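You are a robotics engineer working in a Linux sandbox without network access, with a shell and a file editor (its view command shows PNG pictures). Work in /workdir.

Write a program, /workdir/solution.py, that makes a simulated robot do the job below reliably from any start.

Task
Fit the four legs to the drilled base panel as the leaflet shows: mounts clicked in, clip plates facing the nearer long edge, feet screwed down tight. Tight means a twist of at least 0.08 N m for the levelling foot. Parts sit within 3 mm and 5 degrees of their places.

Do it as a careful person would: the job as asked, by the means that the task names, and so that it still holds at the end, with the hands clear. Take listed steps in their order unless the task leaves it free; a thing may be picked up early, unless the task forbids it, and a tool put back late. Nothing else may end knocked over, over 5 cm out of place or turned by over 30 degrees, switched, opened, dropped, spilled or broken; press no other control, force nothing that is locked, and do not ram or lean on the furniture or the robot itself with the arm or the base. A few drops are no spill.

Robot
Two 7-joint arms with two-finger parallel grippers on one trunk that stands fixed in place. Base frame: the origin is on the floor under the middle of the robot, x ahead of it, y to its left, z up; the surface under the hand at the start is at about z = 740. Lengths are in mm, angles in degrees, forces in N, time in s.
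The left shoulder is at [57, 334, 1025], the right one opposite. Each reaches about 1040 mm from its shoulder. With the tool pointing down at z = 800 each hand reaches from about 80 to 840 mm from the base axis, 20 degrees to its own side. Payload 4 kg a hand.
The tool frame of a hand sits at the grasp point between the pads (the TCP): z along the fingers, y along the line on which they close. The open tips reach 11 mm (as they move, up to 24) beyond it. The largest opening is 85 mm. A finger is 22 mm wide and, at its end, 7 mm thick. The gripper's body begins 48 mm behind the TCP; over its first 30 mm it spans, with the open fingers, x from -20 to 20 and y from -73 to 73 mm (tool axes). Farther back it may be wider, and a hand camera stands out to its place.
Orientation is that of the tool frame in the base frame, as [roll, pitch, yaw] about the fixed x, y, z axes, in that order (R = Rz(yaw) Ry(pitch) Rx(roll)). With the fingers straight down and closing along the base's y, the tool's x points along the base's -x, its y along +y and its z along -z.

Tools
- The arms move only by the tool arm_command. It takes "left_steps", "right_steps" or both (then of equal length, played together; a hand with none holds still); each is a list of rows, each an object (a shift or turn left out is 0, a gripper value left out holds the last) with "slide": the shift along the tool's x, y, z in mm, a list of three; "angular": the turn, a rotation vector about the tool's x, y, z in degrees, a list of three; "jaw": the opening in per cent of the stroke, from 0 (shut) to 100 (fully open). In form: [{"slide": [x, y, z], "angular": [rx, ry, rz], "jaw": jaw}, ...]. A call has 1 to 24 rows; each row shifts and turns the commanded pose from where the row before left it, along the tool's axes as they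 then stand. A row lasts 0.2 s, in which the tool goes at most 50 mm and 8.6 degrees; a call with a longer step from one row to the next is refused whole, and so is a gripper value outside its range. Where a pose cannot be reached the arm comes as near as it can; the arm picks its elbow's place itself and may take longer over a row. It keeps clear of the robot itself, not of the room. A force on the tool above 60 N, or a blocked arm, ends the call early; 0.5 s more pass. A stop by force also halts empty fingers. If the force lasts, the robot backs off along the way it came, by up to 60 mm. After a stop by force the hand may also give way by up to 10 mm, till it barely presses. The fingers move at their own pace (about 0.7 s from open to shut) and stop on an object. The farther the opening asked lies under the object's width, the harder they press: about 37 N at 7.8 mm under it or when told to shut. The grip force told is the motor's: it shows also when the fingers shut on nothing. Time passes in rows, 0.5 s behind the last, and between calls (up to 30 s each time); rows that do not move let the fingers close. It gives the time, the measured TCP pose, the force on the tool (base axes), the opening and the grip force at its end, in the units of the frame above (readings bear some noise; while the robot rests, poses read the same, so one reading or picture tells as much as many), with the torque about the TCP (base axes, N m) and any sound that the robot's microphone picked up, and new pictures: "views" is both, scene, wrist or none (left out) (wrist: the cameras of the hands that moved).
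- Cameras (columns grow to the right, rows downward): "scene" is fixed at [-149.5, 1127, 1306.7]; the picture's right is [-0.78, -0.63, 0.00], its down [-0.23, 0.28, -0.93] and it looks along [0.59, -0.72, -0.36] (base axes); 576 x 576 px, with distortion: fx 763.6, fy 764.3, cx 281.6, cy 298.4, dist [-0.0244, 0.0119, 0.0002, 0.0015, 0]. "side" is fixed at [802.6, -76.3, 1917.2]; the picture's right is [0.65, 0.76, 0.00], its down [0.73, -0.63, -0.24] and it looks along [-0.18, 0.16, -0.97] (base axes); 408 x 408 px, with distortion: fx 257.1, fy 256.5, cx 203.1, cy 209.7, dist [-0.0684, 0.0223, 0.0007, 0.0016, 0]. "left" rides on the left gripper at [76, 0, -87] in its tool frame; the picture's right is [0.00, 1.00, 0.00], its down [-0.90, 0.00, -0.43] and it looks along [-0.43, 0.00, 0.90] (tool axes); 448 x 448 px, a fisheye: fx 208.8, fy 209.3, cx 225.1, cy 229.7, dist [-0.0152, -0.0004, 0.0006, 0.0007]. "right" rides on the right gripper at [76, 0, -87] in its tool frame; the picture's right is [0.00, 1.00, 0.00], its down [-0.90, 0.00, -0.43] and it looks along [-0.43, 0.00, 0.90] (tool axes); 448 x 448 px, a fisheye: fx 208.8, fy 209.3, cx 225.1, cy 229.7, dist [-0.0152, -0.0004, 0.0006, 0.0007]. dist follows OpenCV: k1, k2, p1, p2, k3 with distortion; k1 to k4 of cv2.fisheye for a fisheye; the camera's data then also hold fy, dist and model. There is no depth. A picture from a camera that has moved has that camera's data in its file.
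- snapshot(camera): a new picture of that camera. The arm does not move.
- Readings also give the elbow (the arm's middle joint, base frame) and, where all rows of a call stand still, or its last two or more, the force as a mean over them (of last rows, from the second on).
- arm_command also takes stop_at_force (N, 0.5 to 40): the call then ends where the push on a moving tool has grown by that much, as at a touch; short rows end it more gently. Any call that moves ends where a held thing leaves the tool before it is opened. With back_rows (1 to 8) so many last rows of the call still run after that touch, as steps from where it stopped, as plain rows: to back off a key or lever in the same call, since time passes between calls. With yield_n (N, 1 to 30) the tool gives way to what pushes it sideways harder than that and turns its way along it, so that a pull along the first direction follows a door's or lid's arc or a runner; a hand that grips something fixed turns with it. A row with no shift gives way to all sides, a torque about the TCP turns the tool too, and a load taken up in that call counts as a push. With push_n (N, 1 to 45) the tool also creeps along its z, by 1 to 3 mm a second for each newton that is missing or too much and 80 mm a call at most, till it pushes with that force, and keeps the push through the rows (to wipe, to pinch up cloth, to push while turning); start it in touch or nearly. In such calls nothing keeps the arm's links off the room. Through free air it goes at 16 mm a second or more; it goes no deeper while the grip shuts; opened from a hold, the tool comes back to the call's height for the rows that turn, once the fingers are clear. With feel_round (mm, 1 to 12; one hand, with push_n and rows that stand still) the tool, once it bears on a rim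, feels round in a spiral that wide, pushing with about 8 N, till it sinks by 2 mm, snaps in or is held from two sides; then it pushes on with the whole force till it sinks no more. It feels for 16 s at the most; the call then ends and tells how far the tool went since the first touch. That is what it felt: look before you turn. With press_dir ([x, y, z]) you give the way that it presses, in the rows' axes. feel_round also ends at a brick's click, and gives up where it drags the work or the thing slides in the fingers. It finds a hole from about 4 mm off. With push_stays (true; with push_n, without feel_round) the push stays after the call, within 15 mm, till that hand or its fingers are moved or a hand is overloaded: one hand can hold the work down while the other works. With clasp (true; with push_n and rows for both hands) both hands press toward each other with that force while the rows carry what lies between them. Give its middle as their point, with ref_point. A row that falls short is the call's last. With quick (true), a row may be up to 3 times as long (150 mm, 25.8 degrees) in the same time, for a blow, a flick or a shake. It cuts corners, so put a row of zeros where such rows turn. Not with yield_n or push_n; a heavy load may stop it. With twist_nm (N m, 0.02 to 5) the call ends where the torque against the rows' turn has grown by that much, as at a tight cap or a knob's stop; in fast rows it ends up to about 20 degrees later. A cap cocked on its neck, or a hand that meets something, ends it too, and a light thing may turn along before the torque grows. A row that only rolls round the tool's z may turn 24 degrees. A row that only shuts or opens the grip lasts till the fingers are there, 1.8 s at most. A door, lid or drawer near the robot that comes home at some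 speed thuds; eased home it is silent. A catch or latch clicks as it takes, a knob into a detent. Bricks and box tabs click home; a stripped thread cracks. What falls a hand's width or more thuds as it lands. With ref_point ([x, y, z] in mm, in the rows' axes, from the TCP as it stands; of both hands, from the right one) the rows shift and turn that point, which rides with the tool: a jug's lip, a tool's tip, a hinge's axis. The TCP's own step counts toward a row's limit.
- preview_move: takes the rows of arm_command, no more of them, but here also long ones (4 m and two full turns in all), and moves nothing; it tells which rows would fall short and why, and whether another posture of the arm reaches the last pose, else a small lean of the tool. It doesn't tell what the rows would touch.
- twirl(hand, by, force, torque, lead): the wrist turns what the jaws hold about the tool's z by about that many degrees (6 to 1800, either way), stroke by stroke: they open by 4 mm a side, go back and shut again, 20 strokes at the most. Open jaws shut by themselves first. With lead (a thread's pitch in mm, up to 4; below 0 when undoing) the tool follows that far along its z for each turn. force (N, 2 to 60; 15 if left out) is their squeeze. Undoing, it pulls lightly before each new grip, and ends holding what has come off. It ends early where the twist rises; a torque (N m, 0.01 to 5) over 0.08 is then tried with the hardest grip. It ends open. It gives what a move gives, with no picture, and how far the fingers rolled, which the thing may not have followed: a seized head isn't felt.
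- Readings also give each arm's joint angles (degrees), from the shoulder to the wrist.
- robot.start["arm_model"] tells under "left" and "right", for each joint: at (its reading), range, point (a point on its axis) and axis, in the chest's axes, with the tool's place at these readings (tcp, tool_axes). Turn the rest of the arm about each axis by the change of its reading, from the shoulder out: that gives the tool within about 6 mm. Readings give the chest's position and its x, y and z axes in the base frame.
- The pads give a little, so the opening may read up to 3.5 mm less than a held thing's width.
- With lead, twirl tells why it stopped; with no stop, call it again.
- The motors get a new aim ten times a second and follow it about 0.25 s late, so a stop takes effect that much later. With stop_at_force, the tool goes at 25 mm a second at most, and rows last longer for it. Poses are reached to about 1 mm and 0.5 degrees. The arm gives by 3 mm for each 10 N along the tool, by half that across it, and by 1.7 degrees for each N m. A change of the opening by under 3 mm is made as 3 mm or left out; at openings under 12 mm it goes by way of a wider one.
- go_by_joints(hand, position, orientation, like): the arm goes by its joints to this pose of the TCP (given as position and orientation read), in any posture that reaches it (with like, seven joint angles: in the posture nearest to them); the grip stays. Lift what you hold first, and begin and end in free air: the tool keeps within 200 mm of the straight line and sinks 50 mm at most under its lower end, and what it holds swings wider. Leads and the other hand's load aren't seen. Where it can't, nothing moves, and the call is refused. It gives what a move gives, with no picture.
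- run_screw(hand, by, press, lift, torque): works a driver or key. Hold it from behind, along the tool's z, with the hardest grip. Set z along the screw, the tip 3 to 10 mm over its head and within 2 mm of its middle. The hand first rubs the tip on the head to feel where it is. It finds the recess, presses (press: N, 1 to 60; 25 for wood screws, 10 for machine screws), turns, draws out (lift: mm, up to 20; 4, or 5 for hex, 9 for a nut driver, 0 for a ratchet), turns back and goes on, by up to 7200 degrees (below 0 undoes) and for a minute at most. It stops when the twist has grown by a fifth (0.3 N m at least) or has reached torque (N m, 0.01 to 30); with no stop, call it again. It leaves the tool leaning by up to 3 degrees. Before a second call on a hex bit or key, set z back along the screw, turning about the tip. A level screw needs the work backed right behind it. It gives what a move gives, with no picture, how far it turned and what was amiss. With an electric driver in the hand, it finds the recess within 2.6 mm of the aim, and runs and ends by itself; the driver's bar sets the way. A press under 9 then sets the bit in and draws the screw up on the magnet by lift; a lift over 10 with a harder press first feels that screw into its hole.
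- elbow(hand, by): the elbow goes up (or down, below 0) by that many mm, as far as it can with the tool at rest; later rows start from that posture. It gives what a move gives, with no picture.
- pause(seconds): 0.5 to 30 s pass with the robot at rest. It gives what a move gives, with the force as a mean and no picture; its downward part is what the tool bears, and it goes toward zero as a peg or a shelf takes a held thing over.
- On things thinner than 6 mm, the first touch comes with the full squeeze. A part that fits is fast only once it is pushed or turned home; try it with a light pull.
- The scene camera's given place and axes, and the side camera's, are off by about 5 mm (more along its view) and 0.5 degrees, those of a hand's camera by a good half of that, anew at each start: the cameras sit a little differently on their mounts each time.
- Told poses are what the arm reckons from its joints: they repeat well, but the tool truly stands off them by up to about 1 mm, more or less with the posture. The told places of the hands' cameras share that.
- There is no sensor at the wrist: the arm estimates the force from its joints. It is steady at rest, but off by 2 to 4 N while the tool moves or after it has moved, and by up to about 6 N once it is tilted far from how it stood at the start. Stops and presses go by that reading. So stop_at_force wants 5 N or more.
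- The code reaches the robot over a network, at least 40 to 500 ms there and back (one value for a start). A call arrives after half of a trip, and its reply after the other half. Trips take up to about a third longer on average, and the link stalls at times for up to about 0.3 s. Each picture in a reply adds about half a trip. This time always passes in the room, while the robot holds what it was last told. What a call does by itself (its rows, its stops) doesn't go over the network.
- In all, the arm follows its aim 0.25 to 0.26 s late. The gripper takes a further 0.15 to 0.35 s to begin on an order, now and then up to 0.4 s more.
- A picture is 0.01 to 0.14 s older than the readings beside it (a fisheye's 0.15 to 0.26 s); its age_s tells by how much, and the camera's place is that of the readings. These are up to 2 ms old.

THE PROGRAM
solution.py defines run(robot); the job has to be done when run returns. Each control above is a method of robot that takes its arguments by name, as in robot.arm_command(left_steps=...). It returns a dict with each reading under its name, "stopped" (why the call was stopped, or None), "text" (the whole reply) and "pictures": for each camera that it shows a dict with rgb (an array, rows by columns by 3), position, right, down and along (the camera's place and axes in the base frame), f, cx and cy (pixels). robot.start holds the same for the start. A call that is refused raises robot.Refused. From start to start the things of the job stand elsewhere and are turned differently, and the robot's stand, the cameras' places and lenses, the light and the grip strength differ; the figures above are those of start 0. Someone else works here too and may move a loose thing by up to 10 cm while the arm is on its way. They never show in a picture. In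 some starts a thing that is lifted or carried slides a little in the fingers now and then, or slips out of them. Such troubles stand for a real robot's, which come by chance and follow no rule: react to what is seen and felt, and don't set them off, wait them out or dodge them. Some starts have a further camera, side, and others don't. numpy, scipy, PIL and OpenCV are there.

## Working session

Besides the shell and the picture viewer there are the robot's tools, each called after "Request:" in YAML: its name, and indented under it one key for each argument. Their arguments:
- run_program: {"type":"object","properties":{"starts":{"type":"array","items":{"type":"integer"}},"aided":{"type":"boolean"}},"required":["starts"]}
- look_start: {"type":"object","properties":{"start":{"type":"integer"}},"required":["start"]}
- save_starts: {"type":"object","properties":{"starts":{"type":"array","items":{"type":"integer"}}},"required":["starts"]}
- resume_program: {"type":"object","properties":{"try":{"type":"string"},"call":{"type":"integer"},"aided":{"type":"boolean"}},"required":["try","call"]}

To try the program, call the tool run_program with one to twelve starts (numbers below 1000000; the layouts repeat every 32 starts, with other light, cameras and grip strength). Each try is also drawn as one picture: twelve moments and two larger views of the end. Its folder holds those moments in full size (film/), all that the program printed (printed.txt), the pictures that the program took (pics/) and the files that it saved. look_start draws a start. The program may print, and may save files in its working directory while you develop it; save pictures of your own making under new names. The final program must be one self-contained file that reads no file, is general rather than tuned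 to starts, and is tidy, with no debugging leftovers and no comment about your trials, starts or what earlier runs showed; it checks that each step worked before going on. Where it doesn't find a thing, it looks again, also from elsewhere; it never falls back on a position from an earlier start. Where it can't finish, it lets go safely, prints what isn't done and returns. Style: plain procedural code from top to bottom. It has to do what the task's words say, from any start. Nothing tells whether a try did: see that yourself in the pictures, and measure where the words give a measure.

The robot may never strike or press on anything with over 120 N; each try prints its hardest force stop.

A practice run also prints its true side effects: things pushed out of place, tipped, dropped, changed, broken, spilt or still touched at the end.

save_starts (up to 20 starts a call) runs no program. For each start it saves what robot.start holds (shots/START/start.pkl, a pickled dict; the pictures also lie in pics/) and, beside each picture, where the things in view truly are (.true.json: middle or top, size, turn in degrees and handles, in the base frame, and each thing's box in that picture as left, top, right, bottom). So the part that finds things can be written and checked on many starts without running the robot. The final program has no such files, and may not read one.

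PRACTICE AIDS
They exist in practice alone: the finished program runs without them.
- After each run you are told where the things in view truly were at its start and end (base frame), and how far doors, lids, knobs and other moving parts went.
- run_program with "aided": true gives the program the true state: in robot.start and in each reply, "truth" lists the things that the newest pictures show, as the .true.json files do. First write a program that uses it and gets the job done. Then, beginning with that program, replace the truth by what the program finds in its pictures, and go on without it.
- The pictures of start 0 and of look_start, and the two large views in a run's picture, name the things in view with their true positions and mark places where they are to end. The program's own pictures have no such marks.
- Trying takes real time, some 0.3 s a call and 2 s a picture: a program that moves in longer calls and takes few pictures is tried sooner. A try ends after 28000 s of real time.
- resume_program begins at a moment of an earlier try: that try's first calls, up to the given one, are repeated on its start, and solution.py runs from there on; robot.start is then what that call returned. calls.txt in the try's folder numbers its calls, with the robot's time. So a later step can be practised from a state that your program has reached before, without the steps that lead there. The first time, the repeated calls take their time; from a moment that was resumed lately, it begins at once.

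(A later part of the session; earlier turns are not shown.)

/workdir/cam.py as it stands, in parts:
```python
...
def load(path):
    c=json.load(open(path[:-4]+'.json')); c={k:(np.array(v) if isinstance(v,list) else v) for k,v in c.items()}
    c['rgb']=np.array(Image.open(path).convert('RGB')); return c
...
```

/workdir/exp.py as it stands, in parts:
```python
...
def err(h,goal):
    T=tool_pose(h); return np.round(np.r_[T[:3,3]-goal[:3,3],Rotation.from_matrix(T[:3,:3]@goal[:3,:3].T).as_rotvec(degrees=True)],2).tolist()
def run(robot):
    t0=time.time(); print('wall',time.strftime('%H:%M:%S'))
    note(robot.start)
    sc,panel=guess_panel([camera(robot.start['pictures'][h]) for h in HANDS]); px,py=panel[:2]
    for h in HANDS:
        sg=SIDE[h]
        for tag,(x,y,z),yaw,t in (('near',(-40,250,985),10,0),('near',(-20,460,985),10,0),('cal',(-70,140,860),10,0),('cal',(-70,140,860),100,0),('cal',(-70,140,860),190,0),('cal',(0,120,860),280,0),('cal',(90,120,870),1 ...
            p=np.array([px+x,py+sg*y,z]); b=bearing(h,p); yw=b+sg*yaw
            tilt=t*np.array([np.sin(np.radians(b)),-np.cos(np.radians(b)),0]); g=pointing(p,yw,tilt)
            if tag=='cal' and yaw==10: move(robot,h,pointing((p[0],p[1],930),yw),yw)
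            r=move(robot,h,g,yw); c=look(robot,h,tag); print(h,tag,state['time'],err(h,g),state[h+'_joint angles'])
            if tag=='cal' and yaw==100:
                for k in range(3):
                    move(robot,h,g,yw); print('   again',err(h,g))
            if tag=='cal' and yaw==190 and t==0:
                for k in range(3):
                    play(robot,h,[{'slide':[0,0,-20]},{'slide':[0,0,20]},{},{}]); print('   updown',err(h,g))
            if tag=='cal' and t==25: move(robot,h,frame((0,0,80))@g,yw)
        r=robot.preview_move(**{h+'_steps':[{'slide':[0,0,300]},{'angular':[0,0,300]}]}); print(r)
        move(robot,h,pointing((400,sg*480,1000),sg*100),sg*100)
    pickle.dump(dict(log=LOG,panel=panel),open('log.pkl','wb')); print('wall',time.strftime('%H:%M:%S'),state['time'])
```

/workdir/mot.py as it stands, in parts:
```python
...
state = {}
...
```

Request:
run_program:
  starts: [1,5,7,13]

```text
start 1: the program ran to its end; ended at 78 s after 56 calls; force stops 0; side effects: none; picture: runs/008_start1/film.png
truly, at the start (base frame, mm): leg tube middle [587.0, 579.0, 782.0], turned 141.0 degrees; kickboard clip middle [476.0, 541.0, 748.0], turned -165.0 degrees; leg tube middle [719.0, -244.0, 782.0], turned 178.0 degrees; kickboard clip middle [575.0, -389.0, 748.0], turned -77.0 degrees; leg tube middle [774.0, 447.0, 782.0], turned -169.0 degrees; kickboard clip middle [651.0, 510.0, 748.0], turned 73.0 degrees; leg tube middle [463.0, -433.0, 782.0], turned -118.0 degrees; kickboard clip middle [610.0, -301.0, 748.0], turned -73.0 degrees; leg mount middle [466.0, 368.0, 757.0], turned -64.0 degrees; levelling foot middle [678.0, 399.0, 755.0], turned 91.0 degrees; leg mount middle [483.0, -209.0, 757.0], turned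 -123.0 degrees; levelling foot middle [691.0, -423.0, 755.0], turned 34.0 degrees; leg mount middle [579.0, 382.0, 757.0], turned -157.0 degrees; levelling foot middle [858.0, 513.0, 755.0], turned -85.0 degrees; leg mount middle [643.0, -197.0, 757.0], turned -44.0 degrees; levelling foot middle [858.0, -254.0, 755.0], turned 120.0 degrees
truly, at the end (base frame, mm): leg tube middle [587.0, 579.0, 782.0], turned 141.0 degrees; kickboard clip middle [476.0, 541.0, 748.0], turned -165.0 degrees; leg tube middle [719.0, -244.0, 782.0], turned 178.0 degrees; kickboard clip middle [575.0, -389.0, 748.0], turned -77.0 degrees; leg tube middle [774.0, 447.0, 782.0], turned -169.0 degrees; kickboard clip middle [651.0, 510.0, 748.0], turned 73.0 degrees; leg tube middle [463.0, -433.0, 782.0], turned -118.0 degrees; kickboard clip middle [610.0, -301.0, 748.0], turned -73.0 degrees; leg mount middle [466.0, 368.0, 757.0], turned -64.0 degrees; levelling foot middle [678.0, 399.0, 755.0], turned 91.0 degrees; leg mount middle [483.0, -209.0, 757.0], turned -123.0 degrees; levelling foot middle [691.0, -423.0, 755.0], turned 34.0 degrees; leg mount middle [579.0, 382.0, 757.0], turned -157.0 degrees; levelling foot middle [858.0, 513.0, 755.0], turned -85.0 degrees; leg mount middle [643.0, -197.0, 757.0], turned -44.0 degrees; levelling foot middle [858.0, -254.0, 755.0], turned 120.0 degrees
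.2, 9.6]
   updown [-1.32, -0.41, 0.1, -0.41, -0.07, 0.33]
   updown [-0.82, -0.61, -0.5, -0.41, -0.07, 0.33]
   updown [-1.02, -0.51, -0.6, -0.41, -0.07, 0.33]
left cal 26.0 [0.28, 0.09, 0.6, 0.0, 0.0, 0.04] [40.2, 50.7, 50.9, 79.3, -40.1, 68.8, -70.7]
left cal 30.0 [-0.52, -0.41, 0.2, -0.15, 0.1, -0.04] [26.2, 40.9, 23.5, 89.9, -33.1, 29.8, 17.0]
left far 33.3 [-0.12, 0.59, -1.0, 0.08, 0.1, -0.07] [14.2, 37.7, 28.2, 82.7, -31.8, 35.9, 24.4]
left far 35.2 [-0.72, -0.21, -0.2, -0.14, -0.14, 0.08] [1.0, 40.1, 31.1, 79.2, -35.0, 38.3, 25.4]
{'stopped': None, 'text': 'left hand would fall short: row 2 (row 2: joint 7 at its end (1 is at the shoulder); short by 1.0 mm and 97.0 degrees; another posture of the arm reaches the last pose)', 'left hand would fall short': 'row 2 (row 2: joint 7 at its end (1 is at the shoulder); short by 1.0 mm and 97.0 degrees; another posture of the arm reaches the last pose)', 'pictures': {}}
right near 41.2 [0.38, 0.19, -0.4, -0.19, -0.12, 0.01] [-4.7, 37.5, -40.8, 73.7, 24.3, 77.3, 152.1]
right near 43.3 [-0.32, -0.51, -0.3, 0.18, 0.26, 0.06] [-25.8, 36.4, -35.6, 73.4, 20.6, 76.7, 155.1]
right cal 47.4 [-0.12, 0.09, -0.4, 0.06, 0.13, 0.1] [7.7, 47.8, -40.0, 81.3, 32.3, 62.7, 146.3]
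right cal 50.7 [0.48, 0.09, 0.2, 0.28, 0.1, -0.3] [19.7, 42.4, -16.3, 81.9, 12.6, 57.5, 70.5]
   again [-0.32, -0.61, -0.3, 0.13, -0.06, 0.1]
   again [0.08, 0.49, -0.2, -0.35, 0.09, -0.0]
   again [0.08, 0.29, 0.7, 0.13, -0.06, -0.0]
right cal 57.6 [-0.12, 0.29, -0.6, 0.22, -0.03, -0.1] [32.8, 40.8, 6.4, 82.9, -5.2, 56.4, -5.7]
   updown [-0.22, 0.19, -0.8, 0.22, -0.03, -0.1]
   updown [-0.32, 0.19, -0.9, 0.22, -0.03, -0.1]
   updown [-0.32, 0.29, -0.9, 0.22, -0.03, -0.1]
right cal 65.0 [-0.02, 0.49, 0.6, -0.22, 0.03, 0.19] [41.1, 51.8, 29.6, 64.4, -24.3, 69.6, -84.7]
right cal 69.0 [0.58, -1.21, 0.0, -0.05, 0.09, -0.34] [27.1, 44.8, 5.6, 78.5, -7.7, 32.0, -4.3]
right far 72.5 [-0.02, 0.09, -0.5, -0.02, 0.1, 0.03] [13.3, 37.3, 5.5, 79.5, -6.8, 33.6, 5.5]
right far 74.4 [-0.12, -0.21, 0.7, 0.26, -0.02, 0.08] [-0.1, 34.8, 7.1, 84.1, -9.4, 31.5, 8.0]
{'stopped': None, 'text': 'right hand would fall short: row 2 (row 2: joint 7 at its end (1 is at the shoulder); short by 1.0 mm and 87.0 degrees; another posture of the arm reaches the last pose)', 'right hand would fall short': 'row 2 (row 2: joint 7 at its end (1 is at the shoulder); short by 1.0 mm and 87.0 degrees; another posture of the arm reaches the last pose)', 'pictures': {}}
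wall 21:32:01 78.4

start 5: the program ran to its end; ended at 81 s after 56 calls; force stops 0; side effects: none; picture: runs/008_start5/film.png
truly, at the start (base frame, mm): leg tube middle [783.0, 265.0, 782.0], turned 46.0 degrees; kickboard clip middle [517.0, 443.0, 748.0], turned -22.0 degrees; leg tube middle [850.0, -373.0, 782.0], turned -71.0 degrees; kickboard clip middle [497.0, -421.0, 748.0], turned 82.0 degrees; leg tube middle [930.0, 338.0, 782.0], turned -73.0 degrees; kickboard clip middle [643.0, 351.0, 748.0], turned -73.0 degrees; leg tube middle [687.0, -282.0, 782.0], turned 152.0 degrees; kickboard clip middle [618.0, -440.0, 748.0], turned 106.0 degrees; leg mount middle [504.0, 280.0, 757.0], turned -94.0 degrees; levelling foot middle [694.0, 479.0, 755.0], turned -62.0 degrees; leg mount middle [523.0, -310.0, 757.0], turned -60.0 degrees; levelling foot middle [775.0, -306.0, 755.0], turned 7.0 degrees; leg mount middle [607.0, 258.0, 757.0], turned -81.0 degrees; levelling foot middle [850.0, 432.0, 755.0], turned 26.0 degrees; leg mount middle [617.0, -302.0, 757.0], turned -84.0 degrees; levelling foot middle [716.0, -399.0, 755.0], turned 171.0 degrees
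truly, at the end (base frame, mm): leg tube middle [783.0, 265.0, 782.0], turned 46.0 degrees; kickboard clip middle [517.0, 443.0, 748.0], turned -22.0 degrees; leg tube middle [850.0, -373.0, 782.0], turned -71.0 degrees; kickboard clip middle [497.0, -421.0, 748.0], turned 82.0 degrees; leg tube middle [930.0, 338.0, 782.0], turned -73.0 degrees; kickboard clip middle [643.0, 351.0, 748.0], turned -73.0 degrees; leg tube middle [687.0, -282.0, 782.0], turned 152.0 degrees; kickboard clip middle [618.0, -440.0, 748.0], turned 106.0 degrees; leg mount middle [504.0, 280.0, 757.0], turned -94.0 degrees; levelling foot middle [694.0, 479.0, 755.0], turned -62.0 degrees; leg mount middle [523.0, -310.0, 757.0], turned -60.0 degrees; levelling foot middle [775.0, -306.0, 755.0], turned 7.0 degrees; leg mount middle [607.0, 258.0, 757.0], turned -81.0 degrees; levelling foot middle [850.0, 432.0, 755.0], turned 26.0 degrees; leg mount middle [617.0, -302.0, 757.0], turned -84.0 degrees; levelling foot middle [716.0, -399.0, 755.0], turned 171.0 degrees
, -0.7, 0.0, 0.0, -0.26] [20.8, 54.9, -1.8, 53.2, 1.6, 71.9, -100.3]
left cal 31.0 [-0.01, -0.33, 0.4, 0.09, -0.22, 0.06] [10.0, 50.8, -18.4, 68.7, 23.2, 38.3, -24.9]
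left far 34.4 [0.09, 0.17, -0.5, -0.33, 0.14, -0.09] [-4.4, 45.9, -20.8, 65.8, 22.3, 41.5, -13.4]
left far 36.4 [-0.61, -0.23, 0.7, 0.09, 0.01, 0.26] [-16.8, 44.4, -19.0, 68.3, 21.4, 40.2, -13.6]
{'stopped': None, 'text': 'left hand would fall short: row 2 (row 2: joint 7 at its end (1 is at the shoulder); short by 0.0 mm and 116.0 degrees; another posture of the arm reaches the last pose)', 'left hand would fall short': 'row 2 (row 2: joint 7 at its end (1 is at the shoulder); short by 0.0 mm and 116.0 degrees; another posture of the arm reaches the last pose)', 'pictures': {}}
right near 42.3 [0.09, -0.13, -0.2, -0.11, -0.09, 0.14] [-21.1, 51.0, -65.5, 64.1, 45.1, 89.2, 142.2]
right near 44.5 [-0.11, -0.23, 0.2, -0.05, 0.13, -0.17] [-36.0, 54.0, -61.0, 52.7, 45.1, 92.6, 147.1]
right cal 48.8 [0.29, -0.13, 0.2, -0.1, -0.01, 0.06] [-11.7, 58.6, -63.0, 77.7, 52.2, 74.6, 134.7]
right cal 52.1 [0.49, 0.07, 0.5, 0.07, 0.21, -0.24] [-5.7, 51.0, -45.1, 77.7, 36.7, 66.4, 54.1]
   again [-0.41, -0.73, -0.4, 0.07, 0.21, -0.14]
   again [-0.01, 0.57, -0.2, -0.3, -0.04, 0.36]
   again [0.19, -0.83, 0.5, 0.42, -0.15, -0.14]
right cal 59.2 [-0.01, 0.77, 0.1, 0.1, 0.01, 0.16] [4.5, 45.1, -23.2, 78.5, 18.6, 60.3, -23.2]
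   updown [-0.11, 0.77, 0.3, 0.09, 0.11, 0.16]
   updown [-0.11, 0.57, 0.2, 0.1, 0.01, 0.16]
   updown [-0.31, 1.27, 0.2, 0.09, 0.11, 0.16]
right cal 66.9 [0.09, -0.13, 0.0, -0.09, -0.11, 0.05] [17.0, 52.0, 0.1, 59.4, 0.0, 68.6, -99.5]
right cal 70.9 [-0.71, -0.43, 0.2, 0.05, 0.2, -0.26] [5.2, 49.1, -19.0, 72.6, 23.9, 36.7, -26.1]
right far 74.3 [0.49, -0.23, -0.5, 0.35, 0.01, -0.13] [-9.0, 45.5, -21.6, 67.0, 23.4, 40.9, -14.3]
right far 76.3 [-0.71, 0.57, 1.1, -0.38, -0.13, -0.06] [-20.0, 45.2, -17.9, 66.3, 20.4, 40.8, -12.6]
{'stopped': None, 'text': 'right hand would fall short: row 2 (row 2: joint 4, 7 at its end (1 is at the shoulder); short by 2.0 mm and 126.0 degrees; no clear posture reaches the last pose from here; it does with the tool turned by [1.0, -15.0, 2.0] degrees about the base axes)', 'right hand would fall short': 'row 2 (row 2: joint 4, 7 at its end (1 is at the shoulder); short by 2.0 mm and 126.0 degrees; no clear posture reaches the last pose from here; it does with the tool turned by [1.0, -15.0, 2.0] degrees about the base axes)', 'pictures': {}}
wall 21:32:03 80.6

start 7: the program ran to its end; ended at 78 s after 56 calls; force stops 0; side effects: none; picture: runs/008_start7/film.png
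truly, at the start (base frame, mm): leg tube middle [633.0, 390.0, 782.0], turned 129.0 degrees; kickboard clip middle [478.0, 312.0, 748.0], turned -73.0 degrees; leg tube middle [685.0, -404.0, 782.0], turned -39.0 degrees; kickboard clip middle [499.0, -428.0, 748.0], turned -95.0 degrees; leg tube middle [891.0, 345.0, 782.0], turned 172.0 degrees; kickboard clip middle [590.0, 295.0, 748.0], turned 89.0 degrees; leg tube middle [713.0, -328.0, 782.0], turned 34.0 degrees; kickboard clip middle [577.0, -446.0, 748.0], turned 10.0 degrees; leg mount middle [513.0, 206.0, 757.0], turned -51.0 degrees; levelling foot middle [894.0, 247.0, 755.0], turned 174.0 degrees; leg mount middle [447.0, -343.0, 757.0], turned -167.0 degrees; levelling foot middle [483.0, -569.0, 755.0], turned -180.0 degrees; leg mount middle [720.0, 383.0, 757.0], turned -127.0 degrees; levelling foot middle [768.0, 204.0, 755.0], turned 63.0 degrees; leg mount middle [563.0, -347.0, 757.0], turned 86.0 degrees; levelling foot middle [711.0, -501.0, 755.0], turned -135.0 degrees
truly, at the end (base frame, mm): leg tube middle [633.0, 390.0, 782.0], turned 129.0 degrees; kickboard clip middle [478.0, 312.0, 748.0], turned -73.0 degrees; leg tube middle [685.0, -404.0, 782.0], turned -39.0 degrees; kickboard clip middle [499.0, -428.0, 748.0], turned -95.0 degrees; leg tube middle [891.0, 345.0, 782.0], turned 172.0 degrees; kickboard clip middle [590.0, 295.0, 748.0], turned 89.0 degrees; leg tube middle [713.0, -328.0, 782.0], turned 34.0 degrees; kickboard clip middle [577.0, -446.0, 748.0], turned 10.0 degrees; leg mount middle [513.0, 206.0, 757.0], turned -51.0 degrees; levelling foot middle [894.0, 247.0, 755.0], turned 174.0 degrees; leg mount middle [447.0, -343.0, 757.0], turned -167.0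 degrees; levelling foot middle [483.0, -569.0, 755.0], turned -180.0 degrees; leg mount middle [720.0, 383.0, 757.0], turned -127.0 degrees; levelling foot middle [768.0, 204.0, 755.0], turned 63.0 degrees; leg mount middle [563.0, -347.0, 757.0], turned 86.0 degrees; levelling foot middle [711.0, -501.0, 755.0], turned -135.0 degrees
 [0.51, -0.02, -0.5, -0.26, -0.12, -0.2]
   updown [0.21, -0.12, -0.5, -0.26, -0.12, -0.2]
   updown [0.41, 0.28, -0.5, -0.26, -0.12, -0.2]
left cal 25.7 [0.61, -0.42, -0.9, 0.22, 0.03, 0.35] [42.7, 53.6, 34.6, 62.8, -28.6, 71.5, -83.1]
left cal 29.6 [-0.49, -0.72, 1.2, -0.09, -0.09, -0.12] [30.1, 45.5, 11.3, 77.4, -15.2, 33.2, 1.4]
left far 32.9 [-0.49, 0.08, -1.3, 0.0, -0.0, -0.03] [17.6, 38.2, 13.2, 78.6, -15.5, 34.6, 11.8]
left far 34.8 [-0.19, -0.32, 1.1, -0.1, 0.29, -0.15] [4.5, 35.9, 14.7, 82.7, -17.5, 33.5, 13.9]
{'stopped': None, 'text': 'left hand would fall short: row 2 (row 2: joint 7 at its end (1 is at the shoulder); short by 0.0 mm and 91.0 degrees; another posture of the arm reaches the last pose)', 'left hand would fall short': 'row 2 (row 2: joint 7 at its end (1 is at the shoulder); short by 0.0 mm and 91.0 degrees; another posture of the arm reaches the last pose)', 'pictures': {}}
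right near 40.4 [0.21, 0.28, -0.4, 0.03, 0.2, 0.13] [-32.6, 46.0, -68.4, 76.9, 42.1, 84.4, 138.2]
right near 42.5 [-0.69, -0.12, 0.2, -0.0, 0.0, -0.22] [-46.9, 50.3, -62.6, 63.0, 43.1, 88.5, 143.6]
right cal 46.6 [0.61, 0.08, 0.0, -0.17, -0.41, -0.03] [-20.9, 53.4, -64.6, 92.2, 51.7, 68.3, 128.7]
right cal 49.9 [0.11, -0.32, 0.6, 0.09, 0.21, 0.17] [-12.7, 43.9, -44.2, 92.1, 34.3, 58.6, 52.3]
   again [0.11, -0.32, -0.7, 0.09, 0.21, 0.27]
   again [0.21, 0.18, 0.5, -0.3, -0.02, -0.33]
   again [-0.19, 0.08, -0.3, 0.32, -0.28, -0.33]
right cal 56.7 [-0.59, -0.02, 0.1, -0.21, 0.09, 0.17] [0.8, 37.6, -20.4, 92.8, 15.7, 52.7, -22.8]
   updown [-0.49, -0.02, -0.3, -0.21, 0.09, 0.17]
   updown [-0.39, -0.12, 0.0, -0.21, 0.09, 0.17]
   updown [-0.69, -0.12, 0.0, -0.21, 0.09, 0.27]
right cal 64.2 [0.51, 0.68, 0.0, 0.19, 0.12, 0.33] [15.8, 43.8, 3.9, 76.6, -3.4, 59.8, -96.8]
right cal 68.1 [-0.89, -0.82, 0.4, -0.11, -0.31, -0.27] [2.4, 41.4, -15.8, 88.1, 23.1, 27.8, -28.2]
right far 71.4 [0.31, -0.72, 0.4, -0.08, 0.1, 0.15] [-13.4, 38.5, -19.3, 79.7, 21.5, 34.8, -15.0]
right far 73.3 [-1.09, 0.18, 0.4, -0.14, 0.14, -0.22] [-24.7, 40.0, -15.6, 76.1, 17.9, 36.0, -12.4]
{'stopped': None, 'text': 'right hand would fall short: row 2 (row 2: joint 7 at its end (1 is at the shoulder); short by 1.0 mm and 98.0 degrees; another posture of the arm reaches the last pose)', 'right hand would fall short': 'row 2 (row 2: joint 7 at its end (1 is at the shoulder); short by 1.0 mm and 98.0 degrees; another posture of the arm reaches the last pose)', 'pictures': {}}
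wall 21:32:01 77.5

start 13: the program ran to its end; ended at 92 s after 56 calls; force stops 0; side effects: none; picture: runs/008_start13/film.png
truly, at the start (base frame, mm): leg tube middle [458.0, 626.0, 782.0], turned 171.0 degrees; kickboard clip middle [482.0, 552.0, 748.0], turned -91.0 degrees; leg tube middle [468.0, -339.0, 782.0], turned 115.0 degrees; kickboard clip middle [484.0, -260.0, 748.0], turned -72.0 degrees; leg tube middle [584.0, 397.0, 782.0], turned -165.0 degrees; kickboard clip middle [571.0, 485.0, 748.0], turned 84.0 degrees; leg tube middle [664.0, -334.0, 782.0], turned -116.0 degrees; kickboard clip middle [630.0, -271.0, 748.0], turned 90.0 degrees; leg mount middle [485.0, 435.0, 757.0], turned 46.0 degrees; levelling foot middle [663.0, 395.0, 755.0], turned -111.0 degrees; leg mount middle [476.0, -169.0, 757.0], turned 22.0 degrees; levelling foot middle [722.0, -157.0, 755.0], turned -156.0 degrees; leg mount middle [775.0, 520.0, 757.0], turned -123.0 degrees; levelling foot middle [761.0, 417.0, 755.0], turned -148.0 degrees; leg mount middle [590.0, -194.0, 757.0], turned 11.0 degrees; levelling foot middle [847.0, -184.0, 755.0], turned 132.0 degrees
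truly, at the end (base frame, mm): leg tube middle [458.0, 626.0, 782.0], turned 171.0 degrees; kickboard clip middle [482.0, 552.0, 748.0], turned -91.0 degrees; leg tube middle [468.0, -339.0, 782.0], turned 115.0 degrees; kickboard clip middle [484.0, -260.0, 748.0], turned -72.0 degrees; leg tube middle [584.0, 397.0, 782.0], turned -165.0 degrees; kickboard clip middle [571.0, 485.0, 748.0], turned 84.0 degrees; leg tube middle [664.0, -334.0, 782.0], turned -116.0 degrees; kickboard clip middle [630.0, -271.0, 748.0], turned 90.0 degrees; leg mount middle [485.0, 435.0, 757.0], turned 46.0 degrees; levelling foot middle [663.0, 395.0, 755.0], turned -111.0 degrees; leg mount middle [476.0, -169.0, 757.0], turned 22.0 degrees; levelling foot middle [722.0, -157.0, 755.0], turned -156.0 degrees; leg mount middle [775.0, 520.0, 757.0], turned -123.0 degrees; levelling foot middle [761.0, 417.0, 755.0], turned -148.0 degrees; leg mount middle [590.0, -194.0, 757.0], turned 11.0 degrees; levelling foot middle [847.0, -184.0, 755.0], turned 132.0 degrees
7, 50.0, -14.4]
   updown [0.04, 1.04, 0.2, 0.2, 0.01, 0.06]
   updown [0.04, 0.84, 0.4, 0.2, 0.01, 0.06]
   updown [-0.66, 0.44, 0.7, 0.2, 0.01, 0.06]
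left cal 29.8 [0.34, -0.36, -0.5, -0.2, 0.2, -0.06] [16.8, 42.8, 15.2, 80.0, -12.2, 59.0, -90.2]
left cal 34.3 [0.54, 0.34, 0.4, 0.22, -0.19, -0.11] [2.9, 39.5, -6.8, 90.4, 10.2, 25.4, -17.7]
left far 38.5 [-0.26, 0.54, 0.2, 0.16, 0.12, 0.26] [-11.7, 37.5, -8.7, 79.7, 10.1, 33.5, -7.2]
left far 41.0 [0.44, -0.26, 0.3, -0.08, -0.03, 0.03] [-23.8, 41.1, -6.2, 72.5, 6.6, 36.7, -4.0]
{'stopped': None, 'text': 'left hand would fall short: row 2 (row 2: joint 7 at its end (1 is at the shoulder); short by 2.0 mm and 104.0 degrees; another posture of the arm reaches the last pose)', 'left hand would fall short': 'row 2 (row 2: joint 7 at its end (1 is at the shoulder); short by 2.0 mm and 104.0 degrees; another posture of the arm reaches the last pose)', 'pictures': {}}
right near 48.2 [0.04, 0.74, -0.5, -0.02, 0.1, -0.02] [4.7, 39.4, -35.4, 68.1, 22.0, 79.0, 154.8]
right near 50.9 [0.04, -0.26, 0.9, 0.16, -0.23, 0.27] [-17.7, 35.2, -31.3, 73.8, 17.8, 75.6, 157.3]
right cal 55.8 [-0.36, -0.56, 0.4, -0.04, 0.09, -0.25] [16.6, 49.8, -34.6, 73.6, 28.5, 65.2, 150.4]
right cal 59.6 [0.04, 0.94, 0.6, -0.31, -0.03, 0.15] [27.1, 46.0, -13.4, 73.6, 11.2, 61.9, 72.4]
   again [0.44, -0.46, -0.5, 0.36, -0.06, 0.15]
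   again [-0.56, 0.14, 0.4, -0.09, -0.04, -0.15]
   again [0.34, -0.46, -0.5, -0.09, -0.04, -0.15]
right cal 67.7 [0.04, 0.34, -0.2, 0.14, 0.17, -0.05] [38.8, 44.9, 9.4, 74.6, -7.8, 61.1, -4.1]
   updown [0.14, 0.04, -0.1, 0.14, 0.17, 0.05]
   updown [-0.16, 0.04, -0.2, 0.14, 0.17, 0.05]
   updown [0.44, 0.24, 0.1, 0.14, 0.17, 0.05]
right cal 76.3 [-0.06, -0.16, -0.3, -0.09, -0.04, 0.07] [44.0, 56.3, 30.9, 55.0, -26.2, 74.5, -85.9]
right cal 80.7 [0.04, 0.44, 0.3, 0.0, 0.21, -0.09] [32.9, 48.3, 9.7, 71.2, -12.5, 36.5, -1.3]
right far 84.8 [0.54, -0.66, -0.7, 0.15, 0.45, 0.31] [19.1, 39.6, 8.9, 75.3, -11.3, 36.3, 8.9]
right far 87.3 [-0.36, -0.26, 0.1, -0.08, -0.2, -0.26] [7.3, 35.1, 11.1, 84.0, -13.0, 31.6, 10.3]
{'stopped': None, 'text': 'right hand would fall short: row 2 (row 2: joint 7 at its end (1 is at the shoulder); short by 1.0 mm and 88.0 degrees; another posture of the arm reaches the last pose)', 'right hand would fall short': 'row 2 (row 2: joint 7 at its end (1 is at the shoulder); short by 1.0 mm and 88.0 degrees; another posture of the arm reaches the last pose)', 'pictures': {}}
wall 21:32:10 92.0
```

```bash
cd /workdir; grep wall runs/008*/printed.txt; cat > t9.py <<'E'
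import pickle,sys,numpy as np,cv2
from PIL import Image
d=pickle.load(open(sys.argv[1]+'/log.pkl','rb'))
L=[x for x in d['log'] if x['tag'] in ('near','far')]
ims=[x['rgb'] for x in L]
Image.fromarray(np.vstack([np.hstack(ims[:4]),np.hstack(ims[4:8])])).save('v/a.png')
E
python t9.py runs/008_start5
```

```text
runs/008_start1/printed.txt:wall 21:30:29
runs/008_start1/printed.txt:wall 21:32:01 78.4
runs/008_start13/printed.txt:wall 21:30:29
runs/008_start13/printed.txt:wall 21:32:10 92.0
runs/008_start5/printed.txt:wall 21:30:29
runs/008_start5/printed.txt:wall 21:32:03 80.6
runs/008_start7/printed.txt:wall 21:30:29
runs/008_start7/printed.txt:wall 21:32:01 77.5
```

View /workdir/v/a.png

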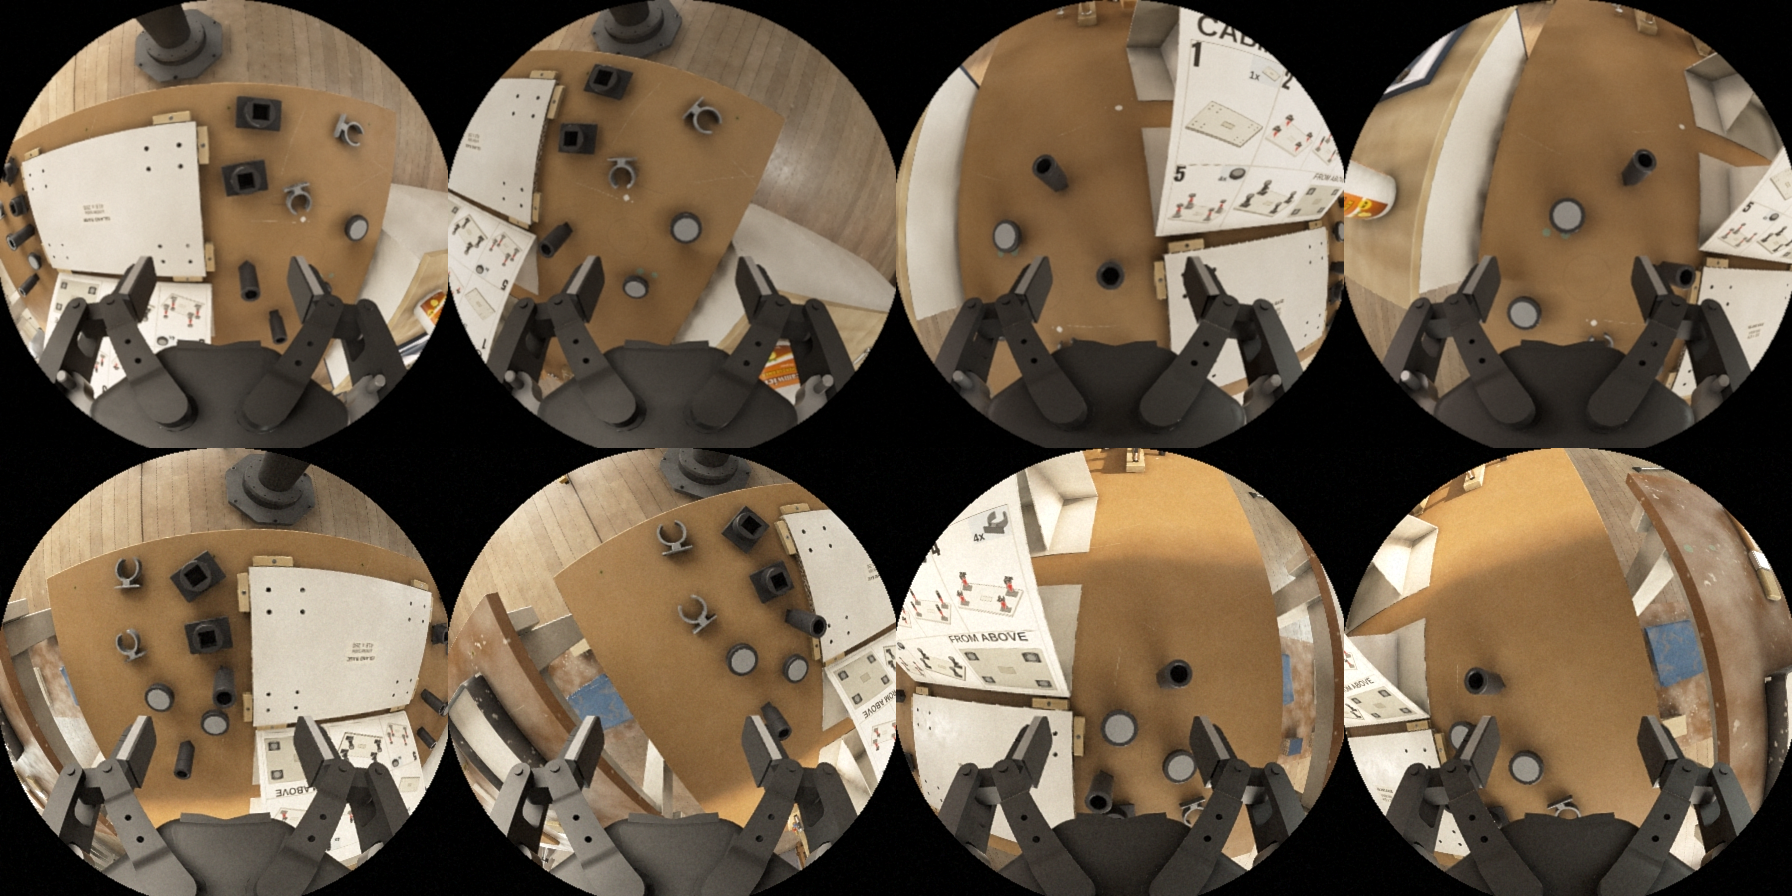

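```bash
cd /workdir; python - <<'E'
import re
s=open('exp.py').read()
s=s[:s.index("            if tag=='cal' and yaw==100")]+s[s.index("            if tag=='cal' and t==25"):]
s=s.replace("; print(h,tag,state['time'],err(h,g),state[h+'_joint angles'])","")
s=re.sub(r"        r=robot.preview_move.*\n","",s)
open('exp.py','w').write(s)
E
cat vis.py mot.py exp.py > solution.py
python - <<'E'
import json,pickle,numpy as np
P=pickle.load(open('/workdir/panels.pkl','rb'))
for s in range(32):
    p=P[s][1] if isinstance(P[s],tuple) else P[s]
    th=json.load(open(f'/workdir/shots/{s}/pics/000_side.true.json'))['things']
    far=[(t['name'].split()[-1][:4],int(t['centre'][0]-p[0]),int(t['centre'][1]-p[1])) for t in th if t['centre'][0]-p[0]>150 and abs(t['centre'][1]-p[1])<340 or abs(t['centre'][1]-p[1])>480 and t['centre'][0]>680 or abs(t['centre'][1]-p[1])<240]
    print(s,len(th),far)
E
```

```text
0 16 [('tube', 140, 487), ('tube', 183, -500), ('foot', 260, 234)]
1 16 [('foot', 91, -496), ('foot', 258, -327)]
2 16 [('tube', 186, -296), ('foot', 193, 525)]
3 16 [('foot', 110, 502), ('foot', 316, -302)]
4 16 [('foot', 168, -308)]
5 16 [('foot', 36, 505)]
6 16 [('tube', 169, 302), ('foot', 224, -321)]
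7 16 [('foot', 288, 321), ('foot', 162, 278)]
8 16 [('foot', 130, 502), ('foot', 206, -326)]
9 16 []
10 16 [('moun', 220, 291)]
11 16 [('foot', 281, 282), ('moun', 161, 315), ('foot', 259, -318)]
12 16 [('foot', 264, -287), ('foot', 99, 492), ('foot', 159, -312)]
13 16 [('foot', 157, 287), ('foot', 243, -313)]
14 16 [('tube', -179, 80), ('tube', 194, -492), ('foot', 216, -305)]
15 16 [('tube', -179, 154)]
16 16 [('foot', 167, -514), ('moun', 123, 504), ('foot', 271, -309)]
17 16 [('tube', 243, -210), ('foot', 182, -311)]
18 16 [('tube', 291, 242), ('tube', 151, 317)]
19 16 [('foot', 188, -241)]
20 16 [('tube', -179, 59), ('moun', 263, 336)]
21 16 [('tube', 199, 329), ('tube', 214, -258)]
22 16 [('foot', 190, 292), ('foot', 256, -325), ('foot', 140, -497)]
23 16 [('tube', -174, 105), ('tube', 281, -246)]
24 16 []
25 16 [('foot', 305, -310), ('foot', 244, 313)]
26 16 [('tube', 159, 311), ('foot', 246, 286)]
27 16 [('tube', 132, 524), ('tube', 153, -254), ('foot', 184, -328)]
28 16 [('tube', -169, 143), ('tube', 162, 299), ('tube', 167, -497), ('foot', 213, -296)]
29 16 [('foot', 255, 302), ('foot', 257, -323)]
30 16 [('tube', -174, 71), ('tube', -175, 177), ('foot', 203, 311)]
31 16 [('tube', 314, -252), ('tube', 159, -253)]
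```

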